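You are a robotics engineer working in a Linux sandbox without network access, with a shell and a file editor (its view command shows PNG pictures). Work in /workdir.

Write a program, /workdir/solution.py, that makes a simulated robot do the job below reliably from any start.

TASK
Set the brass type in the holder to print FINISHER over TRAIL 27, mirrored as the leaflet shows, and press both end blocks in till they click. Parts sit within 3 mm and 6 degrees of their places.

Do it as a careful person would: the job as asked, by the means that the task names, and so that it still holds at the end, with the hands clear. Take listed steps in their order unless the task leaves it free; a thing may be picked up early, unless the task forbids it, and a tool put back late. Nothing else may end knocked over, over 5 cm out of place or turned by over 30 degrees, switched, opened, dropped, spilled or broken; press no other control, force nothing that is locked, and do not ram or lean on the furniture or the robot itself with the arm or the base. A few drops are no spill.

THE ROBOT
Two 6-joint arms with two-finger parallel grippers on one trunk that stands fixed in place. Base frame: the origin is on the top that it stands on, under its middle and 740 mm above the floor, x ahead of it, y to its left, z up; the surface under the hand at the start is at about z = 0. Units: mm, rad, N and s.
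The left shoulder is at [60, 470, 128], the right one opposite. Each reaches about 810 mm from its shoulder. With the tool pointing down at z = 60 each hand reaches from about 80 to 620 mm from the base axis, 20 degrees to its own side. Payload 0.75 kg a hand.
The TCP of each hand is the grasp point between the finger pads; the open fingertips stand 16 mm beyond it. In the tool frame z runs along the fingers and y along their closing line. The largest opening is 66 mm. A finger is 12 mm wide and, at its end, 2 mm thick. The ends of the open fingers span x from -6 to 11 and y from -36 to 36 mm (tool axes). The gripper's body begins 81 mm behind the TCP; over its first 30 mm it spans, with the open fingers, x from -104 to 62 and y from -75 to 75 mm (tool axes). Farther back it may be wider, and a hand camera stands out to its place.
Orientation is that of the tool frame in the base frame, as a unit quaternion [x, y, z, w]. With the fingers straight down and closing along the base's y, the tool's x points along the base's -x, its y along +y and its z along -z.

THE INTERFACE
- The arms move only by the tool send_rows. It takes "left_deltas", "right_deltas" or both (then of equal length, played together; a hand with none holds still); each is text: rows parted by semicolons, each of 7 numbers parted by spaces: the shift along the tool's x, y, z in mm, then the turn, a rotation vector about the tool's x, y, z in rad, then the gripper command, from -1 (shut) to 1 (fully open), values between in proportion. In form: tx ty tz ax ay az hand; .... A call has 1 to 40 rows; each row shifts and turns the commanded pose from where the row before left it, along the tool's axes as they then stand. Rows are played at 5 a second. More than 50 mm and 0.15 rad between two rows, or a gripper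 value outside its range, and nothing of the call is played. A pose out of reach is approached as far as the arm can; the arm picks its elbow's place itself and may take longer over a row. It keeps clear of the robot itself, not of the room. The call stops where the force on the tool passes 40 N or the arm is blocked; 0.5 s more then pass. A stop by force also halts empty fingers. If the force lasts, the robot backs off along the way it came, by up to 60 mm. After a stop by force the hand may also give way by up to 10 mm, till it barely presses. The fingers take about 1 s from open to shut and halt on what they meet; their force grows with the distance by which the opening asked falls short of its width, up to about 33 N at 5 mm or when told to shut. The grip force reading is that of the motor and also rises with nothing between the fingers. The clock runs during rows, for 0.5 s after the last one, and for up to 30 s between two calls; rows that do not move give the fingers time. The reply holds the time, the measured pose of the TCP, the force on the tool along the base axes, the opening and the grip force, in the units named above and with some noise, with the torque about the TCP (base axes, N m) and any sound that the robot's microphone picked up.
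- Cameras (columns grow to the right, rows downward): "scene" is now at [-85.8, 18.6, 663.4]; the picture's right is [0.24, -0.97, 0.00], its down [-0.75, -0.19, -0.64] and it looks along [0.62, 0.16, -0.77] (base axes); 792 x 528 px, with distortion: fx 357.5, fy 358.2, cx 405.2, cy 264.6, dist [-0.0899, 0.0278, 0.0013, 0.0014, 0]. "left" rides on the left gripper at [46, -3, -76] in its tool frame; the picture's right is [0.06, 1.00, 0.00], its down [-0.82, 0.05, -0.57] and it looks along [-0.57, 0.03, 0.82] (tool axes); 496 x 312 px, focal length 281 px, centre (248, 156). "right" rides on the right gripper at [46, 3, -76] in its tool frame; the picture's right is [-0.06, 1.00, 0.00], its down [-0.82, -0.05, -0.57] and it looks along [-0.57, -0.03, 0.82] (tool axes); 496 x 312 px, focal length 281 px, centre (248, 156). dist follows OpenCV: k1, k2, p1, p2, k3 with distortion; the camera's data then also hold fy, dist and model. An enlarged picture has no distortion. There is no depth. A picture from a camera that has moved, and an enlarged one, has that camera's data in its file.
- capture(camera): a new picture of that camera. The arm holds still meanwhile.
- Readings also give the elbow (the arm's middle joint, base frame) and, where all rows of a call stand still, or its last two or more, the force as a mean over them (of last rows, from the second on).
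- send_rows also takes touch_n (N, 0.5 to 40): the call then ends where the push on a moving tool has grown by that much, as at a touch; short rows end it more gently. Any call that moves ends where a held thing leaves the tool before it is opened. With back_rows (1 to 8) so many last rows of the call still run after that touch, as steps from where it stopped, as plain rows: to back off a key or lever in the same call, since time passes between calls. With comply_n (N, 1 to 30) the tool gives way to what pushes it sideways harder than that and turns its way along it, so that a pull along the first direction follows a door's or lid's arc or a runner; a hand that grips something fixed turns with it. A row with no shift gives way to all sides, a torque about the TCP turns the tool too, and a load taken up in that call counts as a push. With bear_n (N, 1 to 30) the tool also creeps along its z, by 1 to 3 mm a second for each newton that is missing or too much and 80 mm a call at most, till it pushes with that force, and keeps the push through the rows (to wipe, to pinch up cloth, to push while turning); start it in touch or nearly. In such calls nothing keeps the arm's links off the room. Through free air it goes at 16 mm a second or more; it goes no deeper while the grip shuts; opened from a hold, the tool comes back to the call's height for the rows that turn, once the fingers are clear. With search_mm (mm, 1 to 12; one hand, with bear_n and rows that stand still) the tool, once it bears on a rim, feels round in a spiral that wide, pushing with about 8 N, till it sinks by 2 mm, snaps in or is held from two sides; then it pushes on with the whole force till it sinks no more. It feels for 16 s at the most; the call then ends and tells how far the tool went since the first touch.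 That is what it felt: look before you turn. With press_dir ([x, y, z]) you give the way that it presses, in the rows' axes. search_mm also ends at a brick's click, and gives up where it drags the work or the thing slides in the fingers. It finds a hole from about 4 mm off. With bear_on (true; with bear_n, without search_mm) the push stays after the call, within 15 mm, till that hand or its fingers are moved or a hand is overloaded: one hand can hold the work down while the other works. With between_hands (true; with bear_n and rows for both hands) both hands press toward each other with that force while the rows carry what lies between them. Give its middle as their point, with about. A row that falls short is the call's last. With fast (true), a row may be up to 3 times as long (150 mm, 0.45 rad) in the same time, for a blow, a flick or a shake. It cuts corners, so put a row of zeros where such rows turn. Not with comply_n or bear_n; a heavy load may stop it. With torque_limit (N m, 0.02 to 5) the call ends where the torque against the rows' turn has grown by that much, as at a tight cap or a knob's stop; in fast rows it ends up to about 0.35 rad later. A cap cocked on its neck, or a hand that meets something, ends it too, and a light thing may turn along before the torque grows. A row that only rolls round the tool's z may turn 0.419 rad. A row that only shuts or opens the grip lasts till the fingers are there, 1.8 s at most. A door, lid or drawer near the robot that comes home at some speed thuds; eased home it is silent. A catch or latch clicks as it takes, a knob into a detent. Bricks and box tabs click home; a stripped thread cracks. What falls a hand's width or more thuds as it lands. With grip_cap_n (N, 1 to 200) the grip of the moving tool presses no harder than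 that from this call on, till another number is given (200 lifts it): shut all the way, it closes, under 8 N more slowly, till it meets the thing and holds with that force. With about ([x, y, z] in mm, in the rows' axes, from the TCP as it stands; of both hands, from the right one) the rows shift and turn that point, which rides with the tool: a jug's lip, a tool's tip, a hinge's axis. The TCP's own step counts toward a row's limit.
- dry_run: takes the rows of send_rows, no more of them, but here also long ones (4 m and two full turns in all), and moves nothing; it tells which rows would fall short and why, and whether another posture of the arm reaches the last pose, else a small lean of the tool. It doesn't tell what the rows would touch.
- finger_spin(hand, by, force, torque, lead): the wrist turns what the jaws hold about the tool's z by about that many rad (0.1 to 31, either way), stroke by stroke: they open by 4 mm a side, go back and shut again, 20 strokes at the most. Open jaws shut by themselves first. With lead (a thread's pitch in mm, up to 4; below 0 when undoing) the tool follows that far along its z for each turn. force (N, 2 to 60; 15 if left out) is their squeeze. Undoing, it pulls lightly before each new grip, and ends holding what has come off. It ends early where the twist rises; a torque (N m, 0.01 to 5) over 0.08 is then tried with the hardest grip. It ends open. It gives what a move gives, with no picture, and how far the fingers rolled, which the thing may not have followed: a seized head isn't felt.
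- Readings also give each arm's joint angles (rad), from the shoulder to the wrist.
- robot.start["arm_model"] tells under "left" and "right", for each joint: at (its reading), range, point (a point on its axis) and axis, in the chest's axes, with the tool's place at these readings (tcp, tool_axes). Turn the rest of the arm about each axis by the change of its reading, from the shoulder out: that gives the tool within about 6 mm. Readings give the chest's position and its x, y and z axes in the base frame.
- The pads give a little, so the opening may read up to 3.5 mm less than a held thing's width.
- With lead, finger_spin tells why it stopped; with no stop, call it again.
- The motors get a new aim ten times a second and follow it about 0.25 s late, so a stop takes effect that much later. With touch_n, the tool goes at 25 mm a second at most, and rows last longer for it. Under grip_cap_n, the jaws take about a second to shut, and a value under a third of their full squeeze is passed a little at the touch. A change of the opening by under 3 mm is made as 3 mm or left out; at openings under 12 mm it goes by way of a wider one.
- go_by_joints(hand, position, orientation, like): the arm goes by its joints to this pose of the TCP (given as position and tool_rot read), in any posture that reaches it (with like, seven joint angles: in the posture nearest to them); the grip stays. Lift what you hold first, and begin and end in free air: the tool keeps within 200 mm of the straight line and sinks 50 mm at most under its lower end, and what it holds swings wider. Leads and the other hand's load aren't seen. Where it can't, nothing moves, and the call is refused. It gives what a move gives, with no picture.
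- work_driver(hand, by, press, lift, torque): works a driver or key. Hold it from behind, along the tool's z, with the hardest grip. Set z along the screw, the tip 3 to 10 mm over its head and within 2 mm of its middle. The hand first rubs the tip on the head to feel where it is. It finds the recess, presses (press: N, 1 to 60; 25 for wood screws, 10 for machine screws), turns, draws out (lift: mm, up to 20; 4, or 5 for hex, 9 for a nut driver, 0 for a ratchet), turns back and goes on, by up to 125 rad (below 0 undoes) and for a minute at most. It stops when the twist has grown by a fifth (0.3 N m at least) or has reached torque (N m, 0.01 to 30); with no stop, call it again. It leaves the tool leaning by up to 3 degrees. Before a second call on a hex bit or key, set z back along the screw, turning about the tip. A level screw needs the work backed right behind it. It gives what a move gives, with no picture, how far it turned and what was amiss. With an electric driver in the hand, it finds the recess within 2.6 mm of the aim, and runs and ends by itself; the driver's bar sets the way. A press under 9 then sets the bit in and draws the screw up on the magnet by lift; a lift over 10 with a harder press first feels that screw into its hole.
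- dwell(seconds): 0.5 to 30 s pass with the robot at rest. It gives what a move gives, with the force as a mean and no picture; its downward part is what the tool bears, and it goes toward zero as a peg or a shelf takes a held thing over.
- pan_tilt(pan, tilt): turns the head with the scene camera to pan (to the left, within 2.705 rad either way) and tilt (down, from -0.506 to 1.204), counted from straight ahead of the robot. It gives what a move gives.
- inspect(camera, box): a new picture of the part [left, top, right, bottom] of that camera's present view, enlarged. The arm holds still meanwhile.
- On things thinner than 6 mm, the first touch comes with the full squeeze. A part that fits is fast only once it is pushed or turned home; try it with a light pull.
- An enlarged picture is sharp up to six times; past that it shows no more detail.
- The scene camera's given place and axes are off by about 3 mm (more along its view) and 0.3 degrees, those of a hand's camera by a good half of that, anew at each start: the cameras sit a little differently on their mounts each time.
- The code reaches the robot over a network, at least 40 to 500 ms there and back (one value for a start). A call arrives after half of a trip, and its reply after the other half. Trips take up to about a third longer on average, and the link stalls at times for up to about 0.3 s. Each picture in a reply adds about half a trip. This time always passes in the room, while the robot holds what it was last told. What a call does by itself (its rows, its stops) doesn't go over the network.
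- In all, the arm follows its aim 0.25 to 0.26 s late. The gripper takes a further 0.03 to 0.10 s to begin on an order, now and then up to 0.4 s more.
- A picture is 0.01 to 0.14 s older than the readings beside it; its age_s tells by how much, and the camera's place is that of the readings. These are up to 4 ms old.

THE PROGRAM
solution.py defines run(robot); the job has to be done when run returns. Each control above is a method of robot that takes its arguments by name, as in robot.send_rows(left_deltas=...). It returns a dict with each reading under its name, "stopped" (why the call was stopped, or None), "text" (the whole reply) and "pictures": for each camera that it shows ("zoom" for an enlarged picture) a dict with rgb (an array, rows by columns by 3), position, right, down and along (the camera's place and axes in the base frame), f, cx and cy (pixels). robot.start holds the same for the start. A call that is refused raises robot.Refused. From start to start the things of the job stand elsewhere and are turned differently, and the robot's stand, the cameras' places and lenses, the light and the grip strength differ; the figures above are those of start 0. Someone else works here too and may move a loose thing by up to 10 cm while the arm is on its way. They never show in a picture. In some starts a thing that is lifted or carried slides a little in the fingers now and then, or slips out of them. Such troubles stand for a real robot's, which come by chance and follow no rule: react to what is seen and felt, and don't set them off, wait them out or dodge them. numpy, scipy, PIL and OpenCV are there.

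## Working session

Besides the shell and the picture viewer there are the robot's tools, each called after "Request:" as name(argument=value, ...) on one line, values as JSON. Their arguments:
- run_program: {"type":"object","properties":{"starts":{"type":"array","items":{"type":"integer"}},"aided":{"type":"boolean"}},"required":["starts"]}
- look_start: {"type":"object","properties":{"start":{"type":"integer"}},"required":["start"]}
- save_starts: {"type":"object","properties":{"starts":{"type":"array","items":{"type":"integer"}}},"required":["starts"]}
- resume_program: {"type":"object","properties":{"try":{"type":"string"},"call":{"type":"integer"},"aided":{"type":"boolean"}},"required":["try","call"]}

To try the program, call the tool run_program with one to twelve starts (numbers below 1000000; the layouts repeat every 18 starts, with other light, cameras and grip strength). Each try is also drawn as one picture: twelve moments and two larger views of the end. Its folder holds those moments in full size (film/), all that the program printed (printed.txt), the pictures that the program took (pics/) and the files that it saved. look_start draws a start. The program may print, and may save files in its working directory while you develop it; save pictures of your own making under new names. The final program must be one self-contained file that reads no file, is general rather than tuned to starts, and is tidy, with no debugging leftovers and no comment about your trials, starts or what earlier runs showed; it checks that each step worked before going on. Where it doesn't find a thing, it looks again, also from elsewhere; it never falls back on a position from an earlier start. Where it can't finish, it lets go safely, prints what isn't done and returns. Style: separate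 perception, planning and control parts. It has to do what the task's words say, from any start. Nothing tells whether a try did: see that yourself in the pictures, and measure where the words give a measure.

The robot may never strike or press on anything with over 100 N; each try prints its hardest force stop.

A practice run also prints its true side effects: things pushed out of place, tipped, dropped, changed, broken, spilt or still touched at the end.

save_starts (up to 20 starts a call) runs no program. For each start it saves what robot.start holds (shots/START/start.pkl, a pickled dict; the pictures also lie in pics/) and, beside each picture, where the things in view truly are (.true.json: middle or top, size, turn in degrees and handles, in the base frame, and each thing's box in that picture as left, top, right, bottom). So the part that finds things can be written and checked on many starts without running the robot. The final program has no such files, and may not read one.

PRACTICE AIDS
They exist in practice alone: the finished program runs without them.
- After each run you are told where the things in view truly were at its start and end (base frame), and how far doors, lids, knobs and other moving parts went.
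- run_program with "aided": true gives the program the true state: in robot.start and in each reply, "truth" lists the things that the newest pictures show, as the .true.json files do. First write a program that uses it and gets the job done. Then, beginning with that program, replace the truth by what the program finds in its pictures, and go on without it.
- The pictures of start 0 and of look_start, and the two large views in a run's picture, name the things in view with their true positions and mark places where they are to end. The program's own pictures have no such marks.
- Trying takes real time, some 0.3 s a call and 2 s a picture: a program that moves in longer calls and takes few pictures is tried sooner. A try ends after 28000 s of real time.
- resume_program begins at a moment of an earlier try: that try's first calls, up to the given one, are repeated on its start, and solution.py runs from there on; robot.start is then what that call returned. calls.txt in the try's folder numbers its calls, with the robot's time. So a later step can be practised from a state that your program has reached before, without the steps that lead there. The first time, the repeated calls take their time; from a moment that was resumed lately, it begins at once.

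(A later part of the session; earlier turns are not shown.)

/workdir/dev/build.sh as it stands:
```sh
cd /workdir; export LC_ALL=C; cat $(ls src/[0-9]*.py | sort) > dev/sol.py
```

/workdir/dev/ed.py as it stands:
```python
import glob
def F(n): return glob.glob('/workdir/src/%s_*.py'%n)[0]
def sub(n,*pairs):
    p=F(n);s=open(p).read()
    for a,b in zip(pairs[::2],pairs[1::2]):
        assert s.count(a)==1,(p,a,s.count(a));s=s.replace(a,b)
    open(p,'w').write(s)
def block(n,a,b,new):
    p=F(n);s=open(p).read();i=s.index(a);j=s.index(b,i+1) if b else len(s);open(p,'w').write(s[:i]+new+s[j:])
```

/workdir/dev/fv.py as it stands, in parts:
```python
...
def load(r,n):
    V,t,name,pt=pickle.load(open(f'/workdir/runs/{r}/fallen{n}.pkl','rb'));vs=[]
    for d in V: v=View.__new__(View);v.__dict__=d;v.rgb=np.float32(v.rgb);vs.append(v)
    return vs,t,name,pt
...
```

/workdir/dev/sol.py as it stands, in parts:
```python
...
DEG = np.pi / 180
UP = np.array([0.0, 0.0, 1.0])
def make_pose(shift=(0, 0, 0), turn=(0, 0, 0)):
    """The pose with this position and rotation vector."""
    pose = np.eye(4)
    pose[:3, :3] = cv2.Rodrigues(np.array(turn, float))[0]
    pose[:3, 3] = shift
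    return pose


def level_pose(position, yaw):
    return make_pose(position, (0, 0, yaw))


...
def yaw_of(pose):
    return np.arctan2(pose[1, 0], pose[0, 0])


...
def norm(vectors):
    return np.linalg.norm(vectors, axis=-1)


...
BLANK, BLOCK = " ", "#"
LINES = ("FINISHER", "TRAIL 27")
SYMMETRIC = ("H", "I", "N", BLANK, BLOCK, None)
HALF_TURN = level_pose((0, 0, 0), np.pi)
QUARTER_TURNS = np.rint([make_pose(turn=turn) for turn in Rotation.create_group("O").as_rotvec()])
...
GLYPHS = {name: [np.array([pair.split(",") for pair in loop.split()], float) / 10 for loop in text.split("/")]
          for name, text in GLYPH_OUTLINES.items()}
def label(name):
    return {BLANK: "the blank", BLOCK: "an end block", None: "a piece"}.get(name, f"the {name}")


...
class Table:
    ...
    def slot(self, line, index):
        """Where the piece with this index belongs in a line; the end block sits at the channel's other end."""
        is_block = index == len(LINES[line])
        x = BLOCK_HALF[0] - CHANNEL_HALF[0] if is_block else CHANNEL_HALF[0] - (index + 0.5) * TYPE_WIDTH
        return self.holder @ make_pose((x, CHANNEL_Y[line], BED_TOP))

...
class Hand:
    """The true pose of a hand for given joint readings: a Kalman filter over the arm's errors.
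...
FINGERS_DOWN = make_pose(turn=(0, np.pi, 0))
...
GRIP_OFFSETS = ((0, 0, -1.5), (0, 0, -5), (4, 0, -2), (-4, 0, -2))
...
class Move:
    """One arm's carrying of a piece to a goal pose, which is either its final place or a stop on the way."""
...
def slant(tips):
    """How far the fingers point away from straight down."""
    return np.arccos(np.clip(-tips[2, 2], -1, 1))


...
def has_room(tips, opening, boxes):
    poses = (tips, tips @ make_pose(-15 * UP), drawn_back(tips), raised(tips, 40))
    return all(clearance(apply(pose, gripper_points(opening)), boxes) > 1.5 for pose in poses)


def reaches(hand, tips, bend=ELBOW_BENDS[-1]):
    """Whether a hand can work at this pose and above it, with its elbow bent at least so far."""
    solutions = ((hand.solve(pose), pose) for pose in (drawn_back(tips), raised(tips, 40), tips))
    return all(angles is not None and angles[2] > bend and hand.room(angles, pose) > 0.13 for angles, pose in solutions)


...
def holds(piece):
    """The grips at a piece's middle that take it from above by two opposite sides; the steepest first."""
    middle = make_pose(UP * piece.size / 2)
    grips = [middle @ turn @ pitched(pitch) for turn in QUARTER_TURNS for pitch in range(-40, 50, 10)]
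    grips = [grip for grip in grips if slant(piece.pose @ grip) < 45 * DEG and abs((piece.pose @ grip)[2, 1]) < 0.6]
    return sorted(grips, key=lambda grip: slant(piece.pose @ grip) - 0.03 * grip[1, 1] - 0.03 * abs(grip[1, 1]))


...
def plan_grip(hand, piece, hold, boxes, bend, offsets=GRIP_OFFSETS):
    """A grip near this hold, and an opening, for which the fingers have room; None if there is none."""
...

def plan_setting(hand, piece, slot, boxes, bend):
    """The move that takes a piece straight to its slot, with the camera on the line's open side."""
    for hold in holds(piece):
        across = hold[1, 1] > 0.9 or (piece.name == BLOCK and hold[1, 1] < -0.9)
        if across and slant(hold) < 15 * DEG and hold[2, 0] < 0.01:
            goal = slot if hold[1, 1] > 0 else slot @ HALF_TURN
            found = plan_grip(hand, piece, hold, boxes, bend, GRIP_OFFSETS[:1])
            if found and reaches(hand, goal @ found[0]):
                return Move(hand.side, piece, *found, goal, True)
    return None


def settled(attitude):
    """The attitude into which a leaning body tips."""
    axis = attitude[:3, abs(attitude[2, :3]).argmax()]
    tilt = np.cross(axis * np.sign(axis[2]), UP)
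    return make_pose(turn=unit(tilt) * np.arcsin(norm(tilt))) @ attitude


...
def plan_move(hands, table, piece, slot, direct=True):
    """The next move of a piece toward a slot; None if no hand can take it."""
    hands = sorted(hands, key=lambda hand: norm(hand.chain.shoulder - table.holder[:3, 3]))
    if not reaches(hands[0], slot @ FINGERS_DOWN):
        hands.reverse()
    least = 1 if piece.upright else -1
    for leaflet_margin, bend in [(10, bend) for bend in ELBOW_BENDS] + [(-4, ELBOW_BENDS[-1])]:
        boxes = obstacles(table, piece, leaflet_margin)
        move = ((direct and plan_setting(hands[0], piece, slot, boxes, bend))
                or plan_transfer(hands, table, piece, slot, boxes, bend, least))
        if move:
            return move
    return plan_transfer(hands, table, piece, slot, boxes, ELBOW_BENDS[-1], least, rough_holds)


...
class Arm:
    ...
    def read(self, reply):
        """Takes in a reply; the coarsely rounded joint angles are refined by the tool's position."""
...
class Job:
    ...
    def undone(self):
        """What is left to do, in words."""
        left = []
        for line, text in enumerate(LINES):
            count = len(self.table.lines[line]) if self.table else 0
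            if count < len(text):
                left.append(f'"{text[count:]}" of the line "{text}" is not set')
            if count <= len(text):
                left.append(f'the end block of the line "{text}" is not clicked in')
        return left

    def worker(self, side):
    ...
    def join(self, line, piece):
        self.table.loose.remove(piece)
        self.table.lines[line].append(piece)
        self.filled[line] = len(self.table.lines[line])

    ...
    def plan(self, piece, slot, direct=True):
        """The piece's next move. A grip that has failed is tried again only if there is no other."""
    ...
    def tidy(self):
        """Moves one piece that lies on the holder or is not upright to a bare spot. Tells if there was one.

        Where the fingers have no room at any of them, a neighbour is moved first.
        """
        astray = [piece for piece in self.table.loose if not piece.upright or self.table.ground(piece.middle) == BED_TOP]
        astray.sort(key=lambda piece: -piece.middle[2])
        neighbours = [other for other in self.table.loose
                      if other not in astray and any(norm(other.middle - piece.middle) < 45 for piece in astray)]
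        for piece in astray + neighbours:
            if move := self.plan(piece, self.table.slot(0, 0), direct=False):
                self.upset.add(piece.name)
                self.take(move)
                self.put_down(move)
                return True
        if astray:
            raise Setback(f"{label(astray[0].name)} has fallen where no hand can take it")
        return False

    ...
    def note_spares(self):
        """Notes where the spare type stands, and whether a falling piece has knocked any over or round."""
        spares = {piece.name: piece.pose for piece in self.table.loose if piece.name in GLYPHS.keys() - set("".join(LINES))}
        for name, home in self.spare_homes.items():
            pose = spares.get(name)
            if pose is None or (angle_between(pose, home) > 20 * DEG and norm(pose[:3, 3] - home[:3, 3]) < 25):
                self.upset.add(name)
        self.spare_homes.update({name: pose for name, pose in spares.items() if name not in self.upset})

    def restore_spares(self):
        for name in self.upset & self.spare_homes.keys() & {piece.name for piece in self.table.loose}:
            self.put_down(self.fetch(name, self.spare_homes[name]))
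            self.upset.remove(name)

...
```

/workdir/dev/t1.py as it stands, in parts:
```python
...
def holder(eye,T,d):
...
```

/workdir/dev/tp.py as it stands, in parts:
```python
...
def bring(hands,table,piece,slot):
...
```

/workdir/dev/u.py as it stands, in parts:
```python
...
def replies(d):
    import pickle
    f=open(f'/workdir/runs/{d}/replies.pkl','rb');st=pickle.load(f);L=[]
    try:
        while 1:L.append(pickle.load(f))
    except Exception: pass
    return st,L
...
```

```bash
cd /workdir/dev; for s in 40 41 42; do echo == $s; grep -E "SURVEY|PLAN|KNOCK|SETBACK" ../runs/028_start$s/trace.txt | cut -c1-330 | (head -1; tail -4); done; cat tp.py; sed -n 1,110p ../src/5_hand.py
```

```text
== 40
  13    2.6 SURVEY [383.9 166.2] leaf [588.6  80.4 119.2] trays 2 bare 378 strays [] 20 'A'(316,448,-84) 'H'(320,403,-84) '2'(325,359,-84) 'I'(266,443,-84) 'L'(271,398,-84) 'R'(276,353,-84) '5'(216,437,-84) 'N'(221,392,-84) 'T'(226,348,-84) 'R'(393,1,-88) 'S'(394,-44,-88) 'P'(396,-89,-88) 'F'(343,-0,-88) ' '(344,-45,-88) 'E'(346
 938 1359.4 SETBACK the 5 cannot be brought to its place
 943 1359.4 SURVEY [383.9 166.2] leaf [588.6  80.4 119.2] trays 2 bare 402 strays [] 2 '5'(277,258,-90) 'P'(395,-89,-88)
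 943 1359.4 PLAN False 93.6s
 943 1359.4 SETBACK the 5 cannot be brought to its place
== 41
  12    2.7 SURVEY [281.9  69.8] leaf [538.4  30.7 119.2] trays 2 bare 294 strays [] 20 '#'(371,102,15) 'A'(390,375,-81) 'H'(397,331,-81) '2'(404,286,-80) 'I'(341,367,-80) 'L'(348,323,-81) 'R'(355,278,-81) '5'(291,359,-80) 'N'(299,315,-81) 'T'(306,270,-81) 'R'(229,-117,-108) 'S'(215,-160,-108) 'P'(201,-203,-108) 'F'(182,-102,-10
1074 1712.5 SETBACK the P cannot be brought to its place
1080 1712.5 SURVEY [281.9  69.8] leaf [538.4  30.7 119.2] trays 2 bare 300 strays [] 2 '5'(280,359,-87) 'P'(180,55,-90)
1080 1712.5 PLAN False 88.2s
1080 1712.5 SETBACK the P cannot be brought to its place
== 42
  13    3.2 SURVEY [382.7 166.8] leaf [643.4 192.  119.2] trays 2 bare 377 strays [] 20 '#'(302,244,33) 'P'(430,-120,-81) 'S'(423,-76,-82) 'R'(417,-31,-82) 'E'(380,-127,-82) ' '(374,-83,-82) 'F'(368,-38,-82) 'I'(331,-134,-82) 'I'(325,-90,-82) '7'(318,-45,-82) 'A'(323,448,-91) 'H'(323,403,-91) '2'(322,358,-91) 'I'(274,449,-91) 'L
import pickle,sys,time
from sol import *
T=pickle.load(open('tables.pkl','rb'))
def parkpose(h):
    s=h.chain.shoulder;return make_pose((s[0]+240,s[1]+70*(s[1]>0),SURVEY_HEIGHT))@FINGERS_DOWN
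def go(h,cur,goal,table):
    r=plan_route(h,h.solve(cur),goal,table);return goal
def bring(hands,table,piece,slot):
    o=''
    for _ in range(4):
        m=plan_move(hands,table,piece,slot)
        if m is None: return o+'!'
        h=[x for x in hands if x.side==m.side][0]
        try:
            c=go(h,parkpose(h),drawn_back(piece.pose@m.grip),table)
            c=go(h,within_reach(h,at_height(piece.pose@m.grip,CARRY_HEIGHT)),at_height(m.goal@m.grip,CARRY_HEIGHT),table);go(h,c,parkpose(h),table)
        except Setback as e: return o+'R'
        o+=m.side[0];piece.pose=m.goal if m.final else resting_on(Piece(piece.name,m.goal).middle*(1,1,0),piece,settled(m.goal)).pose
        if m.final: return o
    return o+'?'
if __name__=='__main__':
  for n,(table,hands) in sorted(T.items()):
    out=[];t=time.time();circ=[max(len(plan_circling(h,table,p.middle)) for h in hands) for p in table.loose]
    for line,text in enumerate(LINES):
        for i,name in enumerate(text+BLOCK):
            slot=table.slot(line,i);piece=min((p for p in table.loose if p.name==name),key=lambda p:norm(p.middle-slot[:3,3]))
            out.append(bring(hands,table,piece,slot));table.loose.remove(piece);table.lines[line].append(piece)
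    print(n,*out,'circ',min(circ),'%.0fs'%(time.time()-t),flush=True)
# ======================================================================================
# Perception: where a hand truly is, and what it holds
# ======================================================================================
# A hand's pose is that of its "tips": the point between the fingers' ends, with the tool's axes.

JOINTS = [0, 1, 3, 4, 5, 6]
CRANK = 0.195  # the elbow's reading with the arm straight
LEAST_WRIST_BEND = 0.15  # nearer to straight, the joints on both sides of the wrist whirl round
FOOT_RADIUS = 120.0  # the robot keeps the core of its gripper this far from the axis of the arm's foot
GRIPPER_CORE = np.vstack([grid((-25, 10), (-45, 0, 45), [-110]), grid([0], (-25, 0, 25), [-25])])
TIPS_IN_TOOL = make_pose((3.0, 0.0, 16.0))
CAMERA_IN_TIPS = {"left": make_pose((43.2, -2.5, -92.1), (-0.4894, -0.4622, 1.4596)),
                  "right": make_pose((43.2, 2.5, -92.1), (-0.4689, -0.4977, 1.5749))}


class Chain:
    """An arm's links as its motors read them."""

    def __init__(self, start, side):
        model = start["arm_model"][side]
        chest = make_pose(start["chest position"], turn_of(np.transpose(start["chest axes"])))
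        self.zero, self.limits = np.array(model["at"])[JOINTS], np.array(model["range"])[JOINTS]
        self.limits[4, 0] = LEAST_WRIST_BEND
        self.points = apply(chest, np.array(model["point"])[JOINTS])
        self.axes = unit(np.array(model["axis"])[JOINTS]) @ chest[:3, :3].T
        self.tool = chest @ make_pose(model["tcp"], turn_of(np.transpose(model["tool_axes"])))
        self.shoulder = self.points[1]

    def forward(self, angles):
        """The tool's pose and its Jacobian."""
        motion, points, axes = np.eye(4), [], []
        for point, axis, angle in zip(self.points, self.axes, angles - self.zero):
            points.append(apply(motion, point))
            axes.append(motion[:3, :3] @ axis)
            step = make_pose(turn=axis * angle)
            step[:3, 3] = point - step[:3, :3] @ point
            motion = motion @ step
        pose = motion @ self.tool
        return pose, np.vstack([np.cross(axes, pose[:3, 3] - points).T, np.transpose(axes)])

    def guess(self, tool):
        """Rough joint angles for a pose of the tool, with the elbow up and the wrist bent down."""
        wrist = apply(tool @ inverse(self.tool), self.points[4]) - self.shoulder
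        span = norm(self.points[2] - self.points[1]) + norm(self.points[4] - self.points[2])
        half_bend, rise = np.arccos(min(norm(wrist) / span, 0.99)), np.arcsin(unit(wrist)[2])
        swing = np.arctan2(wrist[1], wrist[0]) * self.axes[0, 2]
        angles = np.array([swing, np.pi / 2 - CRANK - rise - half_bend, CRANK + 2 * half_bend, 0, 1.3, 0])
        for _ in range(6):
            pose, jacobian = self.forward(angles)
            angles[3:5] += np.linalg.lstsq(jacobian[3:, 3:], np.cross(pose[:3, 2], tool[:3, 2]), rcond=0.05)[0][:2]
        angles[5] = yaw_of(inverse(pose) @ tool) * (jacobian[3:, 5] @ pose[:3, 2])
        return angles

    def loads(self, angles):
        """How long a lever the hand's weight has on each joint, as a share of a usual reach."""
        return abs(self.forward(angles)[1][2]) / 400


class Hand:
    """The true pose of a hand for given joint readings: a Kalman filter over the arm's errors.

    The errors are those of the joints' zeros, their sag, the tool's mount, the arm's foot,
    and a local one that fades as the hand moves on.
    """
    ZEROS, SAG, TOOL, FOOT, LOCAL = (slice(start, start + 6) for start in range(0, 30, 6))
    DOUBT = np.r_[0.01, 0.015, 0.015, 0.03, 0.03, 0.07, 0, 0.015, 0.015, 0, 0.02, 0, [4] * 3, [0.02] * 3,
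                  5, 5, 1, 0.003, 0.003, 0.005, [0.8] * 3, [0.005] * 3]

    def __init__(self, start, side):
        self.side, self.chain = side, Chain(start, side)
        self.errors = np.zeros(len(self.DOUBT))
        self.covariance = np.diag(self.DOUBT ** 2)
        self.mount = CAMERA_IN_TIPS[side]
        self.failed_grips = []

    def forward(self, angles):
        """The pose of the tips, and how it changes with each error; the first six columns are the Jacobian."""
        loads = self.chain.loads(angles)
        tool, jacobian = self.chain.forward(angles + self.errors[self.ZEROS] + loads * self.errors[self.SAG])
        foot, mount, local = (make_pose(*self.errors[part].reshape(2, 3)) for part in (self.FOOT, self.TOOL, self.LOCAL))
        tips = tool @ TIPS_IN_TOOL @ mount
        jacobian[:3] += np.cross(jacobian[3:].T, tips[:3, 3] - tool[:3, 3]).T
        tips = foot @ tips
        tips[:3, :3] = local[:3, :3] @ tips[:3, :3]
        tips[:3, 3] += local[:3, 3]
        by_foot = np.eye(6)
        by_foot[:3, 3:] = np.cross(np.eye(3), tips[:3, 3]).T
        return tips, np.hstack([jacobian, jacobian * loads, np.kron(np.eye(2), tips[:3, :3]), by_foot, np.eye(6)])

    def solve(self, goal, angles=None, margin=0.03):
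        """The joint readings, near these if given, that put the tips at a goal; None if it is out of reach."""
        if angles is None:
            angles = self.chain.guess(goal @ inverse(TIPS_IN_TOOL))
        for _ in range(25):
            tips, jacobian = self.forward(angles)
            step = np.linalg.lstsq(jacobian[:, :6], difference(goal, tips), rcond=None)[0]
            angles = angles + step / max(1.0, abs(step).max() / 0.4)
            if abs(step).max() < 1e-4:
                angles[5] = (angles[5] + np.pi) % (2 * np.pi) - np.pi
                return angles if self.room(angles, tips) > margin else None
        return None

    def room(self, angles, tips):
        """How far the arm is from the nearest end of a joint or from its own foot, with 100 mm counting as 1 rad."""
        from_foot = norm((apply(tips, GRIPPER_CORE) - self.chain.shoulder)[:, :2]) - FOOT_RADIUS
        return np.r_[angles - self.chain.limits[:, 0], self.chain.limits[:, 1] - angles, from_foot / 100].min()

    def fade(self, distance):
        kept = np.ones(len(self.DOUBT))
        kept[self.LOCAL] = np.exp(-distance / 150)
```

```bash
cd /workdir/dev; cat > tsp.py <<'E'
import pickle,sys,time,copy
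from sol import *
np.set_printoptions(precision=2,suppress=True,linewidth=200)
for s,name in ((40,'5'),(41,'P'),(42,'P'),(42,'5')):
    r=f'/workdir/runs/028_start{s}'
    D=pickle.load(open(r+'/data.pkl','rb'));L=[x for x in D if x[0]=='look']
    t0,t1=L[0][8][1],L[-1][8][1]
    start=pickle.load(open(r+'/replies.pkl','rb'))
    hands=[Hand(start,x) for x in('left','right')]
    home=[p for p in t0.loose if p.name==name][0].pose
    print(s,name,home[:3,3],yaw_of(home)/DEG,[(p.name,p.middle) for p in t1.loose])
    for h in hands:
        print(h.side,[reaches(h,home@level_pose((0,0,0),a*DEG)@FINGERS_DOWN) for a in (0,90,180,270)],[reaches(h,home@make_pose(12*UP)@level_pose((0,0,0),a*DEG)@FINGERS_DOWN) for a in (0,90,180,270)])
E
python3 tsp.py; for s in 41 42; do grep -E "TAKE.*'(P|5)'|PLAN|KNOCK" ../runs/028_start$s/trace.txt | cut -c1-200 | head -12; done
```

```text
40 5 [216.25 437.23   6.  ] -83.87421749377295 [('5', array([276.94, 257.79,  10.5 ])), ('P', array([395.08, -89.37,  16.5 ]))]
left [False, True, False, False] [False, True, False, False]
right [False, False, False, False] [False, False, False, False]
41 P [ 200.86 -202.82    6.  ] -108.40323355269774 [('P', array([179.51,  54.9 ,  10.5 ])), ('5', array([279.95, 359.16,  16.5 ])), ('#', array([255.55, 131.84,  30.  ]))]
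left [False, False, False, False] [False, False, False, False]
right [False, True, True, True] [False, True, True, True]
42 P [ 429.82 -120.08    6.  ] -81.49914403396103 [('5', array([238.26, 279.69,  10.5 ])), ('P', array([199.24, -97.08,  10.5 ])), ('#', array([355.12, 228.27,  30.  ]))]
left [False, False, False, False] [False, False, False, False]
right [True, True, True, True] [True, True, True, True]
42 5 [223.62 449.29   6.  ] -90.87433378160785 [('5', array([238.26, 279.69,  10.5 ])), ('P', array([199.24, -97.08,  10.5 ])), ('#', array([355.12, 228.27,  30.  ]))]
left [False, True, False, False] [False, True, False, False]
right [False, False, False, False] [False, False, False, False]
 189  325.7 TAKE right 'P' [ 200.9 -202.8   16.5] up [ 0. -0.  1.] -> [160.   0.   0.] up [-0.  0.  1.] pitch 0/-0 36.0 
 197  338.7 KNOCK P
 723 1264.5 TAKE left '5' [291.4 359.1  16.5] up [ 0. -0.  1.] -> [220. 220.   0.] up [0. 0. 1.] pitch -0/-0 36.0 
 731 1278.6 KNOCK 5
 981 1675.8 PLAN False 102.4s
 981 1675.8 PLAN False 110.5s
 989 1712.5 PLAN False 106.0s
 995 1712.5 PLAN False 111.6s
1001 1712.5 PLAN False 103.4s
1007 1712.5 PLAN False 100.8s
1013 1712.5 PLAN False 106.3s
1019 1712.5 PLAN False 101.2s
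 100  183.2 TAKE right 'P' [ 429.8 -120.1   16.5] up [-0. -0.  1.] -> [220.  -0.   0.] up [0. 0. 1.] pitch 0/-0 36.0 
 109  199.5 KNOCK P
 556 1037.3 TAKE left '5' [223.6 449.3  16.5] up [ 0. -0.  1.] -> [240. 280.   0.] up [0. 0. 1.] pitch 0/-0 31.0 
 567 1056.7 KNOCK 5
 933 1721.0 PLAN False 100.0s
 941 1757.2 PLAN False 105.3s
 946 1757.2 PLAN False 106.6s
 952 1757.2 PLAN False 105.9s
 957 1757.2 PLAN False 100.6s
 964 1757.2 PLAN False 103.0s
 969 1757.2 PLAN False 104.1s
 974 1757.2 PLAN False 88.9s
```

```bash
cd /workdir/dev; cat > /tmp/e.py <<'E'
from ed import *
sub(1,'''LINES = ("FINISHER", "TRAIL 27")
''','''LINES = ("FINISHER", "TRAIL 27")
SPARES = ("P", "5")
''')
block(6,'def plan_setting','def settled','''def plan_setting(hand, piece, slot, boxes, bend):
    """The move that takes a piece straight to its slot; in a line, with the camera on the line's open side."""
    spare = piece.name in SPARES
    for hold in holds(piece):
        backward = piece.name == BLOCK and hold[1, 1] < -0.9
        if (hold[1, 1] > 0.9 or backward or spare) and slant(hold) < 15 * DEG and hold[2, 0] < 0.01:
            goal = slot @ HALF_TURN if backward else slot
            if found := plan_grip(hand, piece, hold, boxes, bend, GRIP_OFFSETS[:1]):
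                grip, opening = found
                if reaches(hand, goal @ grip) and (not spare or has_room(goal @ grip, opening, boxes)):
                    return Move(hand.side, piece, grip, opening, goal, True)
    return None


''')
sub(6,'''    hands = sorted(hands, key=lambda hand: norm(hand.chain.shoulder - table.holder[:3, 3]))
    if not reaches(hands[0], slot @ FINGERS_DOWN):
        hands.reverse()
''','''    site = (slot if piece.name in SPARES else table.holder)[:3, 3]
    hands = sorted(hands, key=lambda hand: (not reaches(hand, slot @ FINGERS_DOWN), norm(hand.chain.shoulder - site)))
''')
sub(8,'''                left.append(f'the end block of the line "{text}" is not clicked in')
        return left
''','''                left.append(f'the end block of the line "{text}" is not clicked in')
        return left + [f"{label(name)} is not back where it stood" for name in self.displaced_spares()]
''','''        spares = {piece.name: piece.pose for piece in self.table.loose if piece.name in GLYPHS.keys() - set("".join(LINES))}
''','''        spares = {piece.name: piece.pose for piece in self.table.loose if piece.name in SPARES}
''','''    def restore_spares(self):
        for name in self.upset & self.spare_homes.keys() & {piece.name for piece in self.table.loose}:
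''','''    def displaced_spares(self):
        upset = [name for name in self.spare_homes if name in self.upset]
        return [name for name in upset if any(piece.name == name for piece in self.table.loose)]

    def restore_spares(self):
        for name in self.displaced_spares():
''','''            if move := self.plan(piece, self.table.slot(0, 0), direct=False):
''','''            if move := self.plan(piece, self.spare_homes.get(piece.name, self.table.slot(0, 0)), direct=False):
''')
E
python3 -c "exec(open('/tmp/e.py').read())"; sh build.sh
cat > tsp.py <<'E'
import pickle,sys,time,copy,glob
from sol import *
import tp,fv
np.set_printoptions(precision=2,suppress=True,linewidth=200)
for s in (40,41,42):
    r=f'/workdir/runs/028_start{s}'
    D=pickle.load(open(r+'/data.pkl','rb'));L=[x for x in D if x[0]=='look']
    t0,t1=L[0][8][1],L[-1][8][1]
    t1.bare=pickle.load(open(sorted(glob.glob(r+'/fallen*.pkl'))[0],'rb'))[1].bare
    start=pickle.load(open(r+'/replies.pkl','rb'))
    hands=[Hand(start,x) for x in('left','right')]
    for name in 'P5':
        home=[p for p in t0.loose if p.name==name][0].pose;t=time.time()
        print(s,name,tp.bring(hands,t1,[p for p in t1.loose if p.name==name][0],home),'%.1f'%(time.time()-t))
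E
python3 tsp.py
```

```text
40 P r 0.4
40 5 l 0.4
41 P r 0.4
41 5 l 0.4
42 P r 0.3
42 5 l 0.3
```

```bash
cd /workdir; cat src/2_vision.py src/4_survey.py
```

```text
# ======================================================================================
# Perception: pictures and the fitting of edge models
# ======================================================================================
# An edge model is an array with one row for each sample: its point, the edge's direction,
# the outward direction, a tone (RGB weights whose sum falls outward) and its slack in mm.

POINT, ALONG, OUTWARD, TONE, SLACK = slice(0, 3), slice(3, 6), slice(6, 9), slice(9, 12), 12
BRIGHT, DARK, ANY_CHANGE = (0.4, 0.6, 0.0), (-0.2, -0.6, -0.2), (0.0, 0.0, 0.0)
REDDISH, BLUISH, BRASSY, UNRED = (1.0, -1.0, 0.0), (-0.7, -0.4, 1.0), (0.6, 0.35, -1.15), (-1.0, 0.0, 0.5)


class View:
    """An undistorted picture with its camera's pose and a mask of what cannot be seen."""

    def __init__(self, picture):
        self.rgb = cv2.GaussianBlur(np.asarray(picture["rgb"], np.float32), (0, 0), 0.7)
        self.focal = float(picture["f"])
        self.centre = np.array([picture["cx"], picture["cy"]]) - 0.5
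        axes = np.stack([picture["right"], picture["down"], picture["along"]], 1)
        self.pose = self.given_pose = make_pose(picture["position"], turn_of(axes))
        self.gain = np.ones(3)
        self.size = np.array(self.rgb.shape[1::-1])
        self.hidden = np.zeros(self.rgb.shape[:2], np.uint8)

    @property
    def eye(self):
        return self.pose[:3, 3]

    def depth(self, points):
        return np.maximum((np.asarray(points) - self.eye) @ self.pose[:3, 2], 1.0)

    def project(self, points):
        across = (np.asarray(points) - self.eye) @ self.pose[:3, :2]
        return self.centre + self.focal * across / self.depth(points)[..., None]

    def on_level(self, pixels, height):
        """Where the rays through these pixels meet a level plane."""
        rays = (np.asarray(pixels) - self.centre) / self.focal @ self.pose[:3, :2].T + self.pose[:3, 2]
        return self.eye + rays * (height - self.eye[2]) / np.minimum(rays[..., 2:], -1e-3)

    def colours(self, pixels):
        """The colours at a two-dimensional array of pixels."""
        return cv2.remap(self.rgb, np.float32(pixels), None, cv2.INTER_LINEAR, borderMode=cv2.BORDER_REPLICATE)

    def tint(self, gain):
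        """Scales the colour channels; what was overexposed stays white."""
        self.gain = gain
        self.rgb = np.float32(np.where(self.rgb > 252, self.rgb, np.minimum(self.rgb * gain, 255)))

    def shows(self, pixels):
        inside = np.all((pixels > 2) & (pixels < self.size - 3), -1)
        index = np.clip(np.rint(pixels), 0, self.size - 1).astype(int)
        return inside & (self.hidden[index[..., 1], index[..., 0]] == 0)

    def paint(self, mask, points, margin=0):
        """Marks the outline of these points in a mask, widened by a margin in pixels."""
        if self.depth(points).max() <= 1:
            return
        pixels = np.int32(np.clip(np.rint(self.project(points)), -20000, 20000))
        polygon = cv2.convexHull(pixels)
        cv2.fillPoly(mask, [polygon], 1)
        if margin:
            cv2.polylines(mask, [polygon], True, 1, 2 * int(np.ceil(margin)) + 1)

    def plane_pixels(self, pose, half_x, half_y, per_mm):
        """The pixels that show a patch of a pose's xy plane, as rows along y and columns along x."""
        x, y = (np.arange(-round(half * per_mm), round(half * per_mm) + 1) / per_mm for half in (half_x, half_y))
        x, y = np.meshgrid(x, y)
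        return self.project(apply(pose, np.stack([x, y, 0 * x], -1)))


def take_view(robot, camera):
    height, width = np.shape(robot.start["pictures"][camera]["rgb"])[:2]
    return View(robot.inspect(camera=camera, box=[0, 0, width, height])["pictures"]["zoom"])


def take_close_view(robot, camera, wide, point, zoom):
    """An enlarged view of a point, with the corrections of the whole view that was taken from the same place."""
    half = wide.size / zoom / 2
    middle = np.clip(wide.project(point), half, wide.size - half)
    box = [int(edge) for edge in np.r_[middle - half, middle + half]]
    view = View(robot.inspect(camera=camera, box=box)["pictures"]["zoom"])
    view.pose = wide.pose @ inverse(wide.given_pose) @ view.given_pose
    view.tint(wide.gain)
    return view


def edge_rows(start, end, outward, tone, spacing, slack):
    count = max(1, round(norm(end - start) / spacing))
    points = start + np.outer((np.arange(count) + 0.75) / (count + 0.5), end - start)
    return np.hstack([points, np.tile(np.r_[unit(end - start), outward, tone, slack], (count, 1))])


def loop_edges(pose, loop, height, tone, spacing, slack=0.1):
    """The edges of an anticlockwise loop that lies flat at a height in a pose's frame."""
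    points = apply(pose, np.c_[loop, np.full(len(loop), height)])
    return np.vstack([edge_rows(a, b, unit(np.cross(b - a, pose[:3, 2])), tone, spacing, slack)
                      for a, b in zip(points, np.roll(points, -1, 0))])


def outline_edges(eye, corners, tone, spacing, slack=0.15, radius=0.0):
    """The outline, seen from eye, of the convex body round these corners, rounded off outward by radius."""
    middle = corners.mean(0)
    rays = corners - eye
    first, second = np.triu_indices(len(corners), 1)
    normals = unit(np.cross(rays[first], rays[second]))
    normals *= -np.sign(normals @ (middle - eye))[:, None]
    outermost = ((normals @ rays.T).max(1) < 1e-6) & (norm(normals) > 0.5)
    return np.vstack([edge_rows(corners[i] + radius * n, corners[j] + radius * n, n, tone, spacing, slack)
                      for i, j, n in zip(first[outermost], second[outermost], normals[outermost])])


def moved(edges, pose):
    result = edges.copy()
    result[:, POINT] = apply(pose, edges[:, POINT])
    for part in (ALONG, OUTWARD):
        result[:, part] = edges[:, part] @ pose[:3, :3].T
    return result


def rectangle(half_x, half_y):
    return np.array([(-half_x, -half_y), (half_x, -half_y), (half_x, half_y), (-half_x, half_y)])


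def edge_pixels(view, edges):
    """The pixel of each sample and the outward normal there."""
    pixels = view.project(edges[:, POINT])
    along = view.project(edges[:, POINT] + 0.1 * edges[:, ALONG]) - pixels
    outward = view.project(edges[:, POINT] + 0.1 * edges[:, OUTWARD]) - pixels
    normals = unit(along[:, ::-1] * (1, -1))
    return pixels, normals * np.sign((normals * outward).sum(1))[:, None]


def tone_fall(edges, inner, outer):
    tones = edges[:, None, TONE]
    return np.where(tones.any(-1), ((inner - outer) * tones).sum(-1), norm(inner - outer))


def edge_contrast(view, edges, pixels, normals, gap):
    """How much the tone falls, as a share of the brightness, across pixels (samples by trials)."""
    inner, outer = (view.colours(pixels + side * gap * normals[:, None]) for side in (-1, 1))
    return tone_fall(edges, inner, outer) / (np.maximum(inner, outer).max(-1) + 15) * view.shows(pixels)


def match_edges(view, edges, reach):
    """Seeks each visible sample's edge within reach (mm). Gives samples, normals, matched pixels, found."""
    pixels, normals = edge_pixels(view, edges)
    seen = view.shows(pixels)
    edges, pixels, normals = edges[seen], pixels[seen], normals[seen]
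    if not len(edges):
        return edges, normals, pixels, np.zeros(0, bool)
    limit = np.clip(reach * view.focal / view.depth(edges[:, POINT]), 2.0, 60.0)
    steps = np.arange(-np.ceil(limit.max()) - 2, np.ceil(limit.max()) + 3)
    line = pixels[:, None] + steps[:, None] * normals[:, None]
    colours = view.colours(line)
    fall = tone_fall(edges, colours[:, :-2], colours[:, 2:])
    before, here, after = fall[:, :-2], fall[:, 1:-1], fall[:, 2:]
    share = steps[2:-2] / limit[:, None]
    peak = ((here >= before) & (here > after) & (abs(share) <= 1) & view.shows(line[:, 2:-2])
            & (here > 2.0 + 0.03 * colours[:, 2:-2].max(-1)))
    best = np.arange(len(edges)), np.argmax(peak * here * (1 - 0.5 * share ** 2), 1)
    bend = np.minimum(before[best] - 2 * here[best] + after[best], -1e-6)
    offset = steps[2:-2][best[1]] + np.clip(0.5 * (before[best] - after[best]) / bend, -1, 1)
    return edges, normals, pixels + offset[:, None] * normals, peak[best]


@dataclass
class Fit:
    """A fitted pose, its offset from the guess with covariance, and how many samples show and agree."""
    pose: np.ndarray
    offset: np.ndarray
    covariance: np.ndarray
    seen: int
    support: float

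    @property
    def score(self):
        return self.seen * (self.support - 0.4)


def fit_model(view, model, guess, prior, reaches, frame=None, start=None):
    """Moves a model's pose from a guess until its edges meet the picture's.

    model(pose) gives the edges. The prior (six deviations or a covariance) bounds the shift
    and the turn in the axes of frame, which is the guess itself unless given. The search
    begins at the guess, or at start.
    """
    frame = guess if frame is None else frame
    prior = np.diag(np.maximum(prior, 1e-5) ** 2) if np.ndim(prior) == 1 else prior
    stiffness = information = np.linalg.inv(prior)
    offset, agree = np.zeros(6), np.zeros(0, bool)
    if start is not None:
        offset = difference(inverse(frame) @ start @ inverse(guess) @ frame, np.eye(4))

    def motion():
        return frame @ make_pose(offset[:3], offset[3:]) @ inverse(frame)

    for reach in reaches:
        edges, normals, targets, found = match_edges(view, model(motion() @ guess), reach)
        if found.sum() < 6:
            agree = np.zeros(len(edges), bool)
            break
        anchors = apply(inverse(motion()), edges[:, POINT])
        for tolerance in (0.6 * reach, 0.35 * reach, 0.2 * reach, 0.2 * reach):
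            points = apply(motion(), anchors)
            pixels, scale = view.project(points), view.focal / view.depth(points)
            miss = ((targets - pixels) * normals).sum(1) / scale
            noise = np.hypot(0.3 / scale, edges[:, SLACK])
            slant = ((pixels - view.centre) * normals).sum(1) / view.focal
            pull = np.c_[normals, -slant] @ view.pose[:3, :3].T @ frame[:3, :3]
            jacobian = np.hstack([pull, np.cross(apply(inverse(frame), points) - offset[:3], pull)])
            weight = found / (2.5 * noise) ** 2 / (1 + miss ** 2 / (tolerance ** 2 + 4 * noise ** 2)) ** 2
            information = stiffness + jacobian.T @ (weight[:, None] * jacobian)
            offset = offset + np.linalg.solve(information, jacobian.T @ (weight * miss) - stiffness @ offset)
            agree = found & (abs(miss) < 0.2 + 2 * noise)
    return Fit(motion() @ guess, offset, np.linalg.inv(information), len(agree), agree.sum() / max(len(agree), 1))


def search_model(view, model, poses, reach, step):
    """Slides a model over the picture, up to reach (mm), in each pose.

    Gives (score, pose, shift in pixels) for each pose, the best first.
    """
    results = []
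    for pose in poses:
        edges = model(pose)
        pixels, normals = edge_pixels(view, edges)
        scale = view.focal / np.median(view.depth(edges[:, POINT]))
        line = np.arange(-round(reach / step), round(reach / step) + 1) * step * scale
        shifts = grid(line, line)
        contrast = edge_contrast(view, edges, pixels[:, None] + shifts, normals, max(0.8 * step * scale, 1.5))
        scores = np.clip(contrast / 0.2, -0.5, 1).mean(0)
        results.append((scores.max(), pose, shifts[scores.argmax()]))
    return sorted(results, key=lambda result: -result[0])


def slid(view, pose, shift, height):
    """The pose moved on its level so that its point at this height shifts so many pixels."""
    point = pose[:3, 3] + height * UP
    return make_pose(view.on_level(view.project(point) + shift, point[2]) - point) @ pose


# ======================================================================================
# Perception: the table through the head camera
# ======================================================================================

TABLE_TINT = np.array([0.89, 1.0, 0.86])


def blobs(view, mask, height, least, most):
    """The middles, on a level plane, of a mask's patches whose area (square mm) lies in a range."""
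    _, _, stats, middles = cv2.connectedComponentsWithStats(np.uint8(mask))
    points = view.on_level(middles[1:], height)
    areas = stats[1:, cv2.CC_STAT_AREA] * (view.depth(points) / view.focal) ** 2
    return points[(areas > least) & (areas < most)]


def is_brass(rgb):
    red, green, blue = np.moveaxis(rgb + 3, -1, 0)
    shaded = (blue < 0.38 * red) & (green > 0.42 * red) & (green > 1.5 * blue)
    gleaming = (green - blue > 0.38 * red) & (red > 0.92 * green)
    return shaded | gleaming


def is_red(rgb):
    red, green, blue = np.moveaxis(rgb + 3, -1, 0)
    return (red > 1.7 * green) & (green < 1.4 * blue)


def is_blue(rgb):
    red, green, blue = np.moveaxis(rgb + 3, -1, 0)
    return (blue > 1.45 * red) & (blue > 1.15 * green)


def is_warm(rgb):
    red, green, blue = np.moveaxis(rgb + 3, -1, 0)
    return (red > 1.06 * green) & (green > 1.25 * blue)


def is_table(rgb):
    red, green, blue = np.moveaxis(rgb + 3, -1, 0)
    return (green > 1.03 * red) & (green > 1.06 * blue)


def table_colours(view):
    """The colours of the spots of the table top that a view shows."""
    spots = view.project(grid(np.arange(80, 500, 15.0), np.arange(-450, 450, 15.0), [0.0]))
    return view.colours(np.vstack([spots[view.shows(spots)], view.centre])[None])[0] + 1


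def balance_colours(view):
    """Takes the colour cast out of a whole view, going by the table top."""
    colours = table_colours(view)
    view.tint(np.clip(TABLE_TINT / np.median(colours / colours[:, 1:2], 0), 0.8, 1.2))


def holder_guesses(view):
    """The holder's likely poses, from pairs of red stops, the best first."""
    fits = []
    for far, near in itertools.permutations(blobs(view, is_red(view.rgb), RAIL_TOP, 30, 500), 2):
        if abs(norm(far - near) - 2 * CHANNEL_Y[0]) < 8:
            stops = level_pose((far + near) / 2 * (1, 1, 0), np.arctan2(*(far - near)[1::-1]) - np.pi / 2)
            fits.append(fit_model(view, lambda pose: holder_edges(view.eye, pose), stops @ make_pose((-74, 0, 0)),
                                  [10, 10, 0, 0, 0, 0.15], (10, 6, 4)))
    return [fit.pose for fit in sorted(fits, key=lambda fit: -fit.support) if fit.support > 0.45]


def fit_holder(view, guess):
    """Fits the holder in a close view: first level, from several starts, then tilted as the camera's error has it."""
    def model(pose):
        return holder_edges(view.eye, pose)

    level = max((fit_model(view, model, guess @ make_pose(shift), [10, 10, 10, 0, 0, 0.1], (4, 3, 1.5, 1))
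                 for shift in grid((-4, 0, 4), (-4, 0, 4), [0])), key=lambda fit: fit.support)
    return fit_model(view, model, level.pose, [10, 10, 10, 0.005, 0.005, 0.1], (1.5, 1))


def find_leaflet(view, holder):
    """The pose of the leaflet's middle, from the nearest long edge of the largest pale patch."""
    red, green, blue = np.moveaxis(view.rgb, -1, 0)
    brightness = np.median(table_colours(view)[:, 1])
    pale = (red > 0.97 * green) & (red < 1.2 * green) & (blue > 0.75 * green) & (green > 0.75 * brightness)
    pale = cv2.morphologyEx(np.uint8(pale), cv2.MORPH_OPEN, np.ones((3, 3)))
    pale = cv2.morphologyEx(pale, cv2.MORPH_CLOSE, np.ones((7, 7)))
    outlines = cv2.findContours(pale, cv2.RETR_EXTERNAL, cv2.CHAIN_APPROX_SIMPLE)[0]
    feet = []
    for outline in sorted(outlines, key=cv2.contourArea)[-3:]:
        corners = view.on_level(cv2.approxPolyDP(cv2.convexHull(outline), 4, True)[:, 0], 0)
        feet += [(a, b) for a, b in zip(corners, np.roll(corners, 1, 0)) if 1.4 < norm(a - b) / LEAFLET_HALF[0] < 2.3]
    if not feet:
        return None
    a, b = min(feet, key=lambda foot: norm(sum(foot) / 2 - holder[:3, 3]))
    along = (a - b) * np.sign(np.cross(a - b, a - holder[:3, 3])[2])
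    foot = level_pose((a + b) / 2, np.arctan2(along[1], along[0]))
    return foot @ make_pose(turn=(LEAFLET_SLOPE, 0, 0)) @ make_pose((0, LEAFLET_HALF[1], 0))


def find_tray(view):
    """The pose of the tray that fills the middle of a close view; pieces that lie against it do not count."""
    outlines = cv2.findContours(np.uint8(is_warm(view.rgb)), cv2.RETR_EXTERNAL, cv2.CHAIN_APPROX_SIMPLE)[0]
    outline = max(outlines, key=cv2.contourArea, default=np.zeros((3, 1, 2)))
    moments = cv2.moments(np.float32(view.on_level(outline, TRAY_FLOOR)[..., :2]))
    middle = np.array([moments["m10"], moments["m01"], 0]) / max(moments["m00"], 1)
    fit = max((fit_model(view, lambda pose: tray_edges(view.eye, pose), level_pose(middle, yaw * DEG),
                         [10, 10, 0, 0, 0, 0.1], (14, 10, 6, 3, 2)) for yaw in range(0, 180, 10)),
              key=lambda fit: fit.score)
    return fit.pose if fit.support > 0.6 and fit.seen > 50 else None


def find_plain(view, name, foot, reach):
    """Fits an upright blank or end block that stands within reach of this point."""
    poses = [level_pose(foot, yaw) for yaw in np.arange(0, 180, 10) * DEG]
    found = search_model(view, lambda pose: piece_edges(view.eye, name, pose), poses, reach, 1.0)
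    return max((fit_resting(view, name, slid(view, pose, shift, 15) @ level_pose((0, 0, 0), turn))
                for _, pose, shift in found[:4] for turn in (0, np.pi / 2)), key=lambda fit: fit.support)


def identify_brass(view, table, point):
    """The upright piece of type whose sides show as a patch of brass at this point."""
    foot = point + 6 * unit((point - view.eye) * (1, 1, 0))
    foot[2] = table.ground(foot)
    likeness, piece = read_glyph(view, foot, 9)
    if likeness < LIKENESS:
        fit = find_plain(view, BLANK, foot, 9)
        poses = (fit.pose, fit.pose @ HALF_TURN)
        if fit.support > 0.7 and all(glyph_likeness(view, name, pose) < 0.6 for name in GLYPHS for pose in poses):
            piece = Piece(BLANK, fit.pose)
        elif likeness < LIKENESS - 0.05:
            return None
    return piece.facing_like(table.holder)


def identify_blue(view, table, point):
    """The end block that shows as a blue patch at this point."""
    fit = find_plain(view, BLOCK, np.r_[point[:2], table.ground(point)], 9)
    return Piece(BLOCK, fit.pose) if fit.support > 0.6 else None


def unexplained(view, table, mask, margin=1.5):
    """The part of a mask that shows neither a known piece nor the leaflet."""
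    known = np.zeros_like(view.hidden)
    for piece in table.pieces:
        view.paint(known, piece.corners, margin * view.focal / view.depth(piece.middle))
    if table.leaflet is not None:
        view.paint(known, apply(table.leaflet, box_corners(*LEAFLET_HALF, 0, 1)))
    return mask & (known == 0)


def within_work_area(points):
    return points[(norm(points[:, :2]) > 65) & (points[:, 0] > -50) & (points[:, 0] < 660) & (abs(points[:, 1]) < 750)]


def find_strays(view, table, margin=1.5):
    strays = []
    for colour, name in ((is_brass, None), (is_blue, BLOCK)):
        mask = cv2.erode(np.uint8(unexplained(view, table, colour(view.rgb), margin)), None)
        for point in within_work_area(blobs(view, mask, 14, 25, 2500)):
            on_bed = view.on_level(view.project(point), BED_TOP + 12)
            strays.append(Stray(name, on_bed if table.ground(on_bed) == BED_TOP else point, []))
    return strays


class Surveyor:
    """Maps the table with the head camera, whose mounting error it takes from the holder."""

    def __init__(self, robot):
        self.robot = robot
        self.correction = np.eye(4)
        self.wide = self.holder = self.leaflet = None

    def look_wide(self):
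        self.wide = take_view(self.robot, "scene")
        self.wide.pose = self.correction @ self.wide.given_pose
        balance_colours(self.wide)
        return self.wide

    def look_at(self, point, zoom=4):
        return take_close_view(self.robot, "scene", self.wide, point, zoom)

    def find_holder(self):
        """Finds the holder, which is screwed down, turning the head if need be."""
        for pan in (None, 0.3, 0.8, -0.3):
            if pan is not None:
                self.robot.pan_tilt(pan=pan, tilt=0.9)
            for guess in holder_guesses(self.look_wide())[:3]:
                fit = fit_holder(self.look_at(guess[:3, 3]), guess)
                if fit.support > 0.6:
                    self.holder = level_pose(fit.pose[:3, 3] * (1, 1, 0), yaw_of(fit.pose))
                    self.correction = self.holder @ inverse(fit.pose)
                    return
        raise Setback("the holder is not in sight")

    @staticmethod
    def gather(view, table, earlier):
        """Adds what a close view shows to the table.

        At the first look all pieces stand upright. Later, one that has left its place may lie
        anyhow, so it is noted as a stray, to be examined from all sides.
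        """
        def is_new(piece):
            return (piece is not None and view.shows(view.project(piece.corners)).all()
                    and all(norm(piece.middle - other.middle) > 10 for other in table.pieces))

        if earlier is None:
            found = ((identify_blue if stray.name == BLOCK else identify_brass)(view, table, stray.point)
                     for stray in find_strays(view, table))
        else:
            found = (confirm(view, old) for old in earlier.loose if old.upright and is_new(old))
        for piece in filter(is_new, found):
            table.loose.append(piece)

    @staticmethod
    def read_lines(view, table, filled):
        """Checks so many slots of each line as have been filled.

        Only a line's open end can be disturbed, so what is hidden before the last piece that shows is still there.
        """
        for line, text in enumerate(LINES):
            due = [Piece(name, table.slot(line, index)) for index, name in enumerate((text + BLOCK)[:filled[line]])]
            seen = [confirm_in_line(view, piece) for piece in due]
            while due and not (seen[-1] and seen[-1].is_in(due[-1].pose)):
                table.loose += filter(None, [seen.pop()])
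                due.pop()
            table.lines[line].extend(found or piece for found, piece in zip(seen, due))

    def survey(self, earlier, filled):
        """A new map of the table."""
        if self.holder is None:
            self.find_holder()
        wide = self.look_wide()
        if (leaflet := find_leaflet(wide, self.holder)) is not None:
            self.leaflet = leaflet
        table = Table(self.holder, self.leaflet)
        spots = grid(np.arange(80, 500, 20.0), np.arange(-300, 500, 20.0), [0.0])
        around = wide.project(spots[:, None] + grid([-35, 0, 35], [-35, 0, 35], [0]))
        table.bare = spots[(is_table(wide.colours(around)) & wide.shows(around)).all(1)]

        views = [self.look_at(apply(self.holder, BED_TOP * UP), 6)]
        self.read_lines(views[0], table, filled)
        for point in within_work_area(blobs(wide, is_warm(wide.rgb), TRAY_FLOOR, 12000, 50000)):
            view = self.look_at(point)
            if (tray := find_tray(view)) is not None:
                table.trays.append(tray)
                views.append(view)
            else:
                table.cartons.append(make_pose(wide.on_level(wide.project(point), CARTON_HALF[2])))
        for view in views:
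            self.gather(view, table, earlier)
        for point in within_work_area(blobs(wide, unexplained(wide, table, ~is_table(wide.rgb)), 12, 150, 2500)):
            views.append(self.look_at(point, 6))
            self.gather(views[-1], table, earlier)
        for view in views[::-1]:
            for stray in find_strays(view, table):
                if not stray.is_among(table.strays):
                    table.strays.append(Stray(stray.name, stray.point, [view]))
        return table
```

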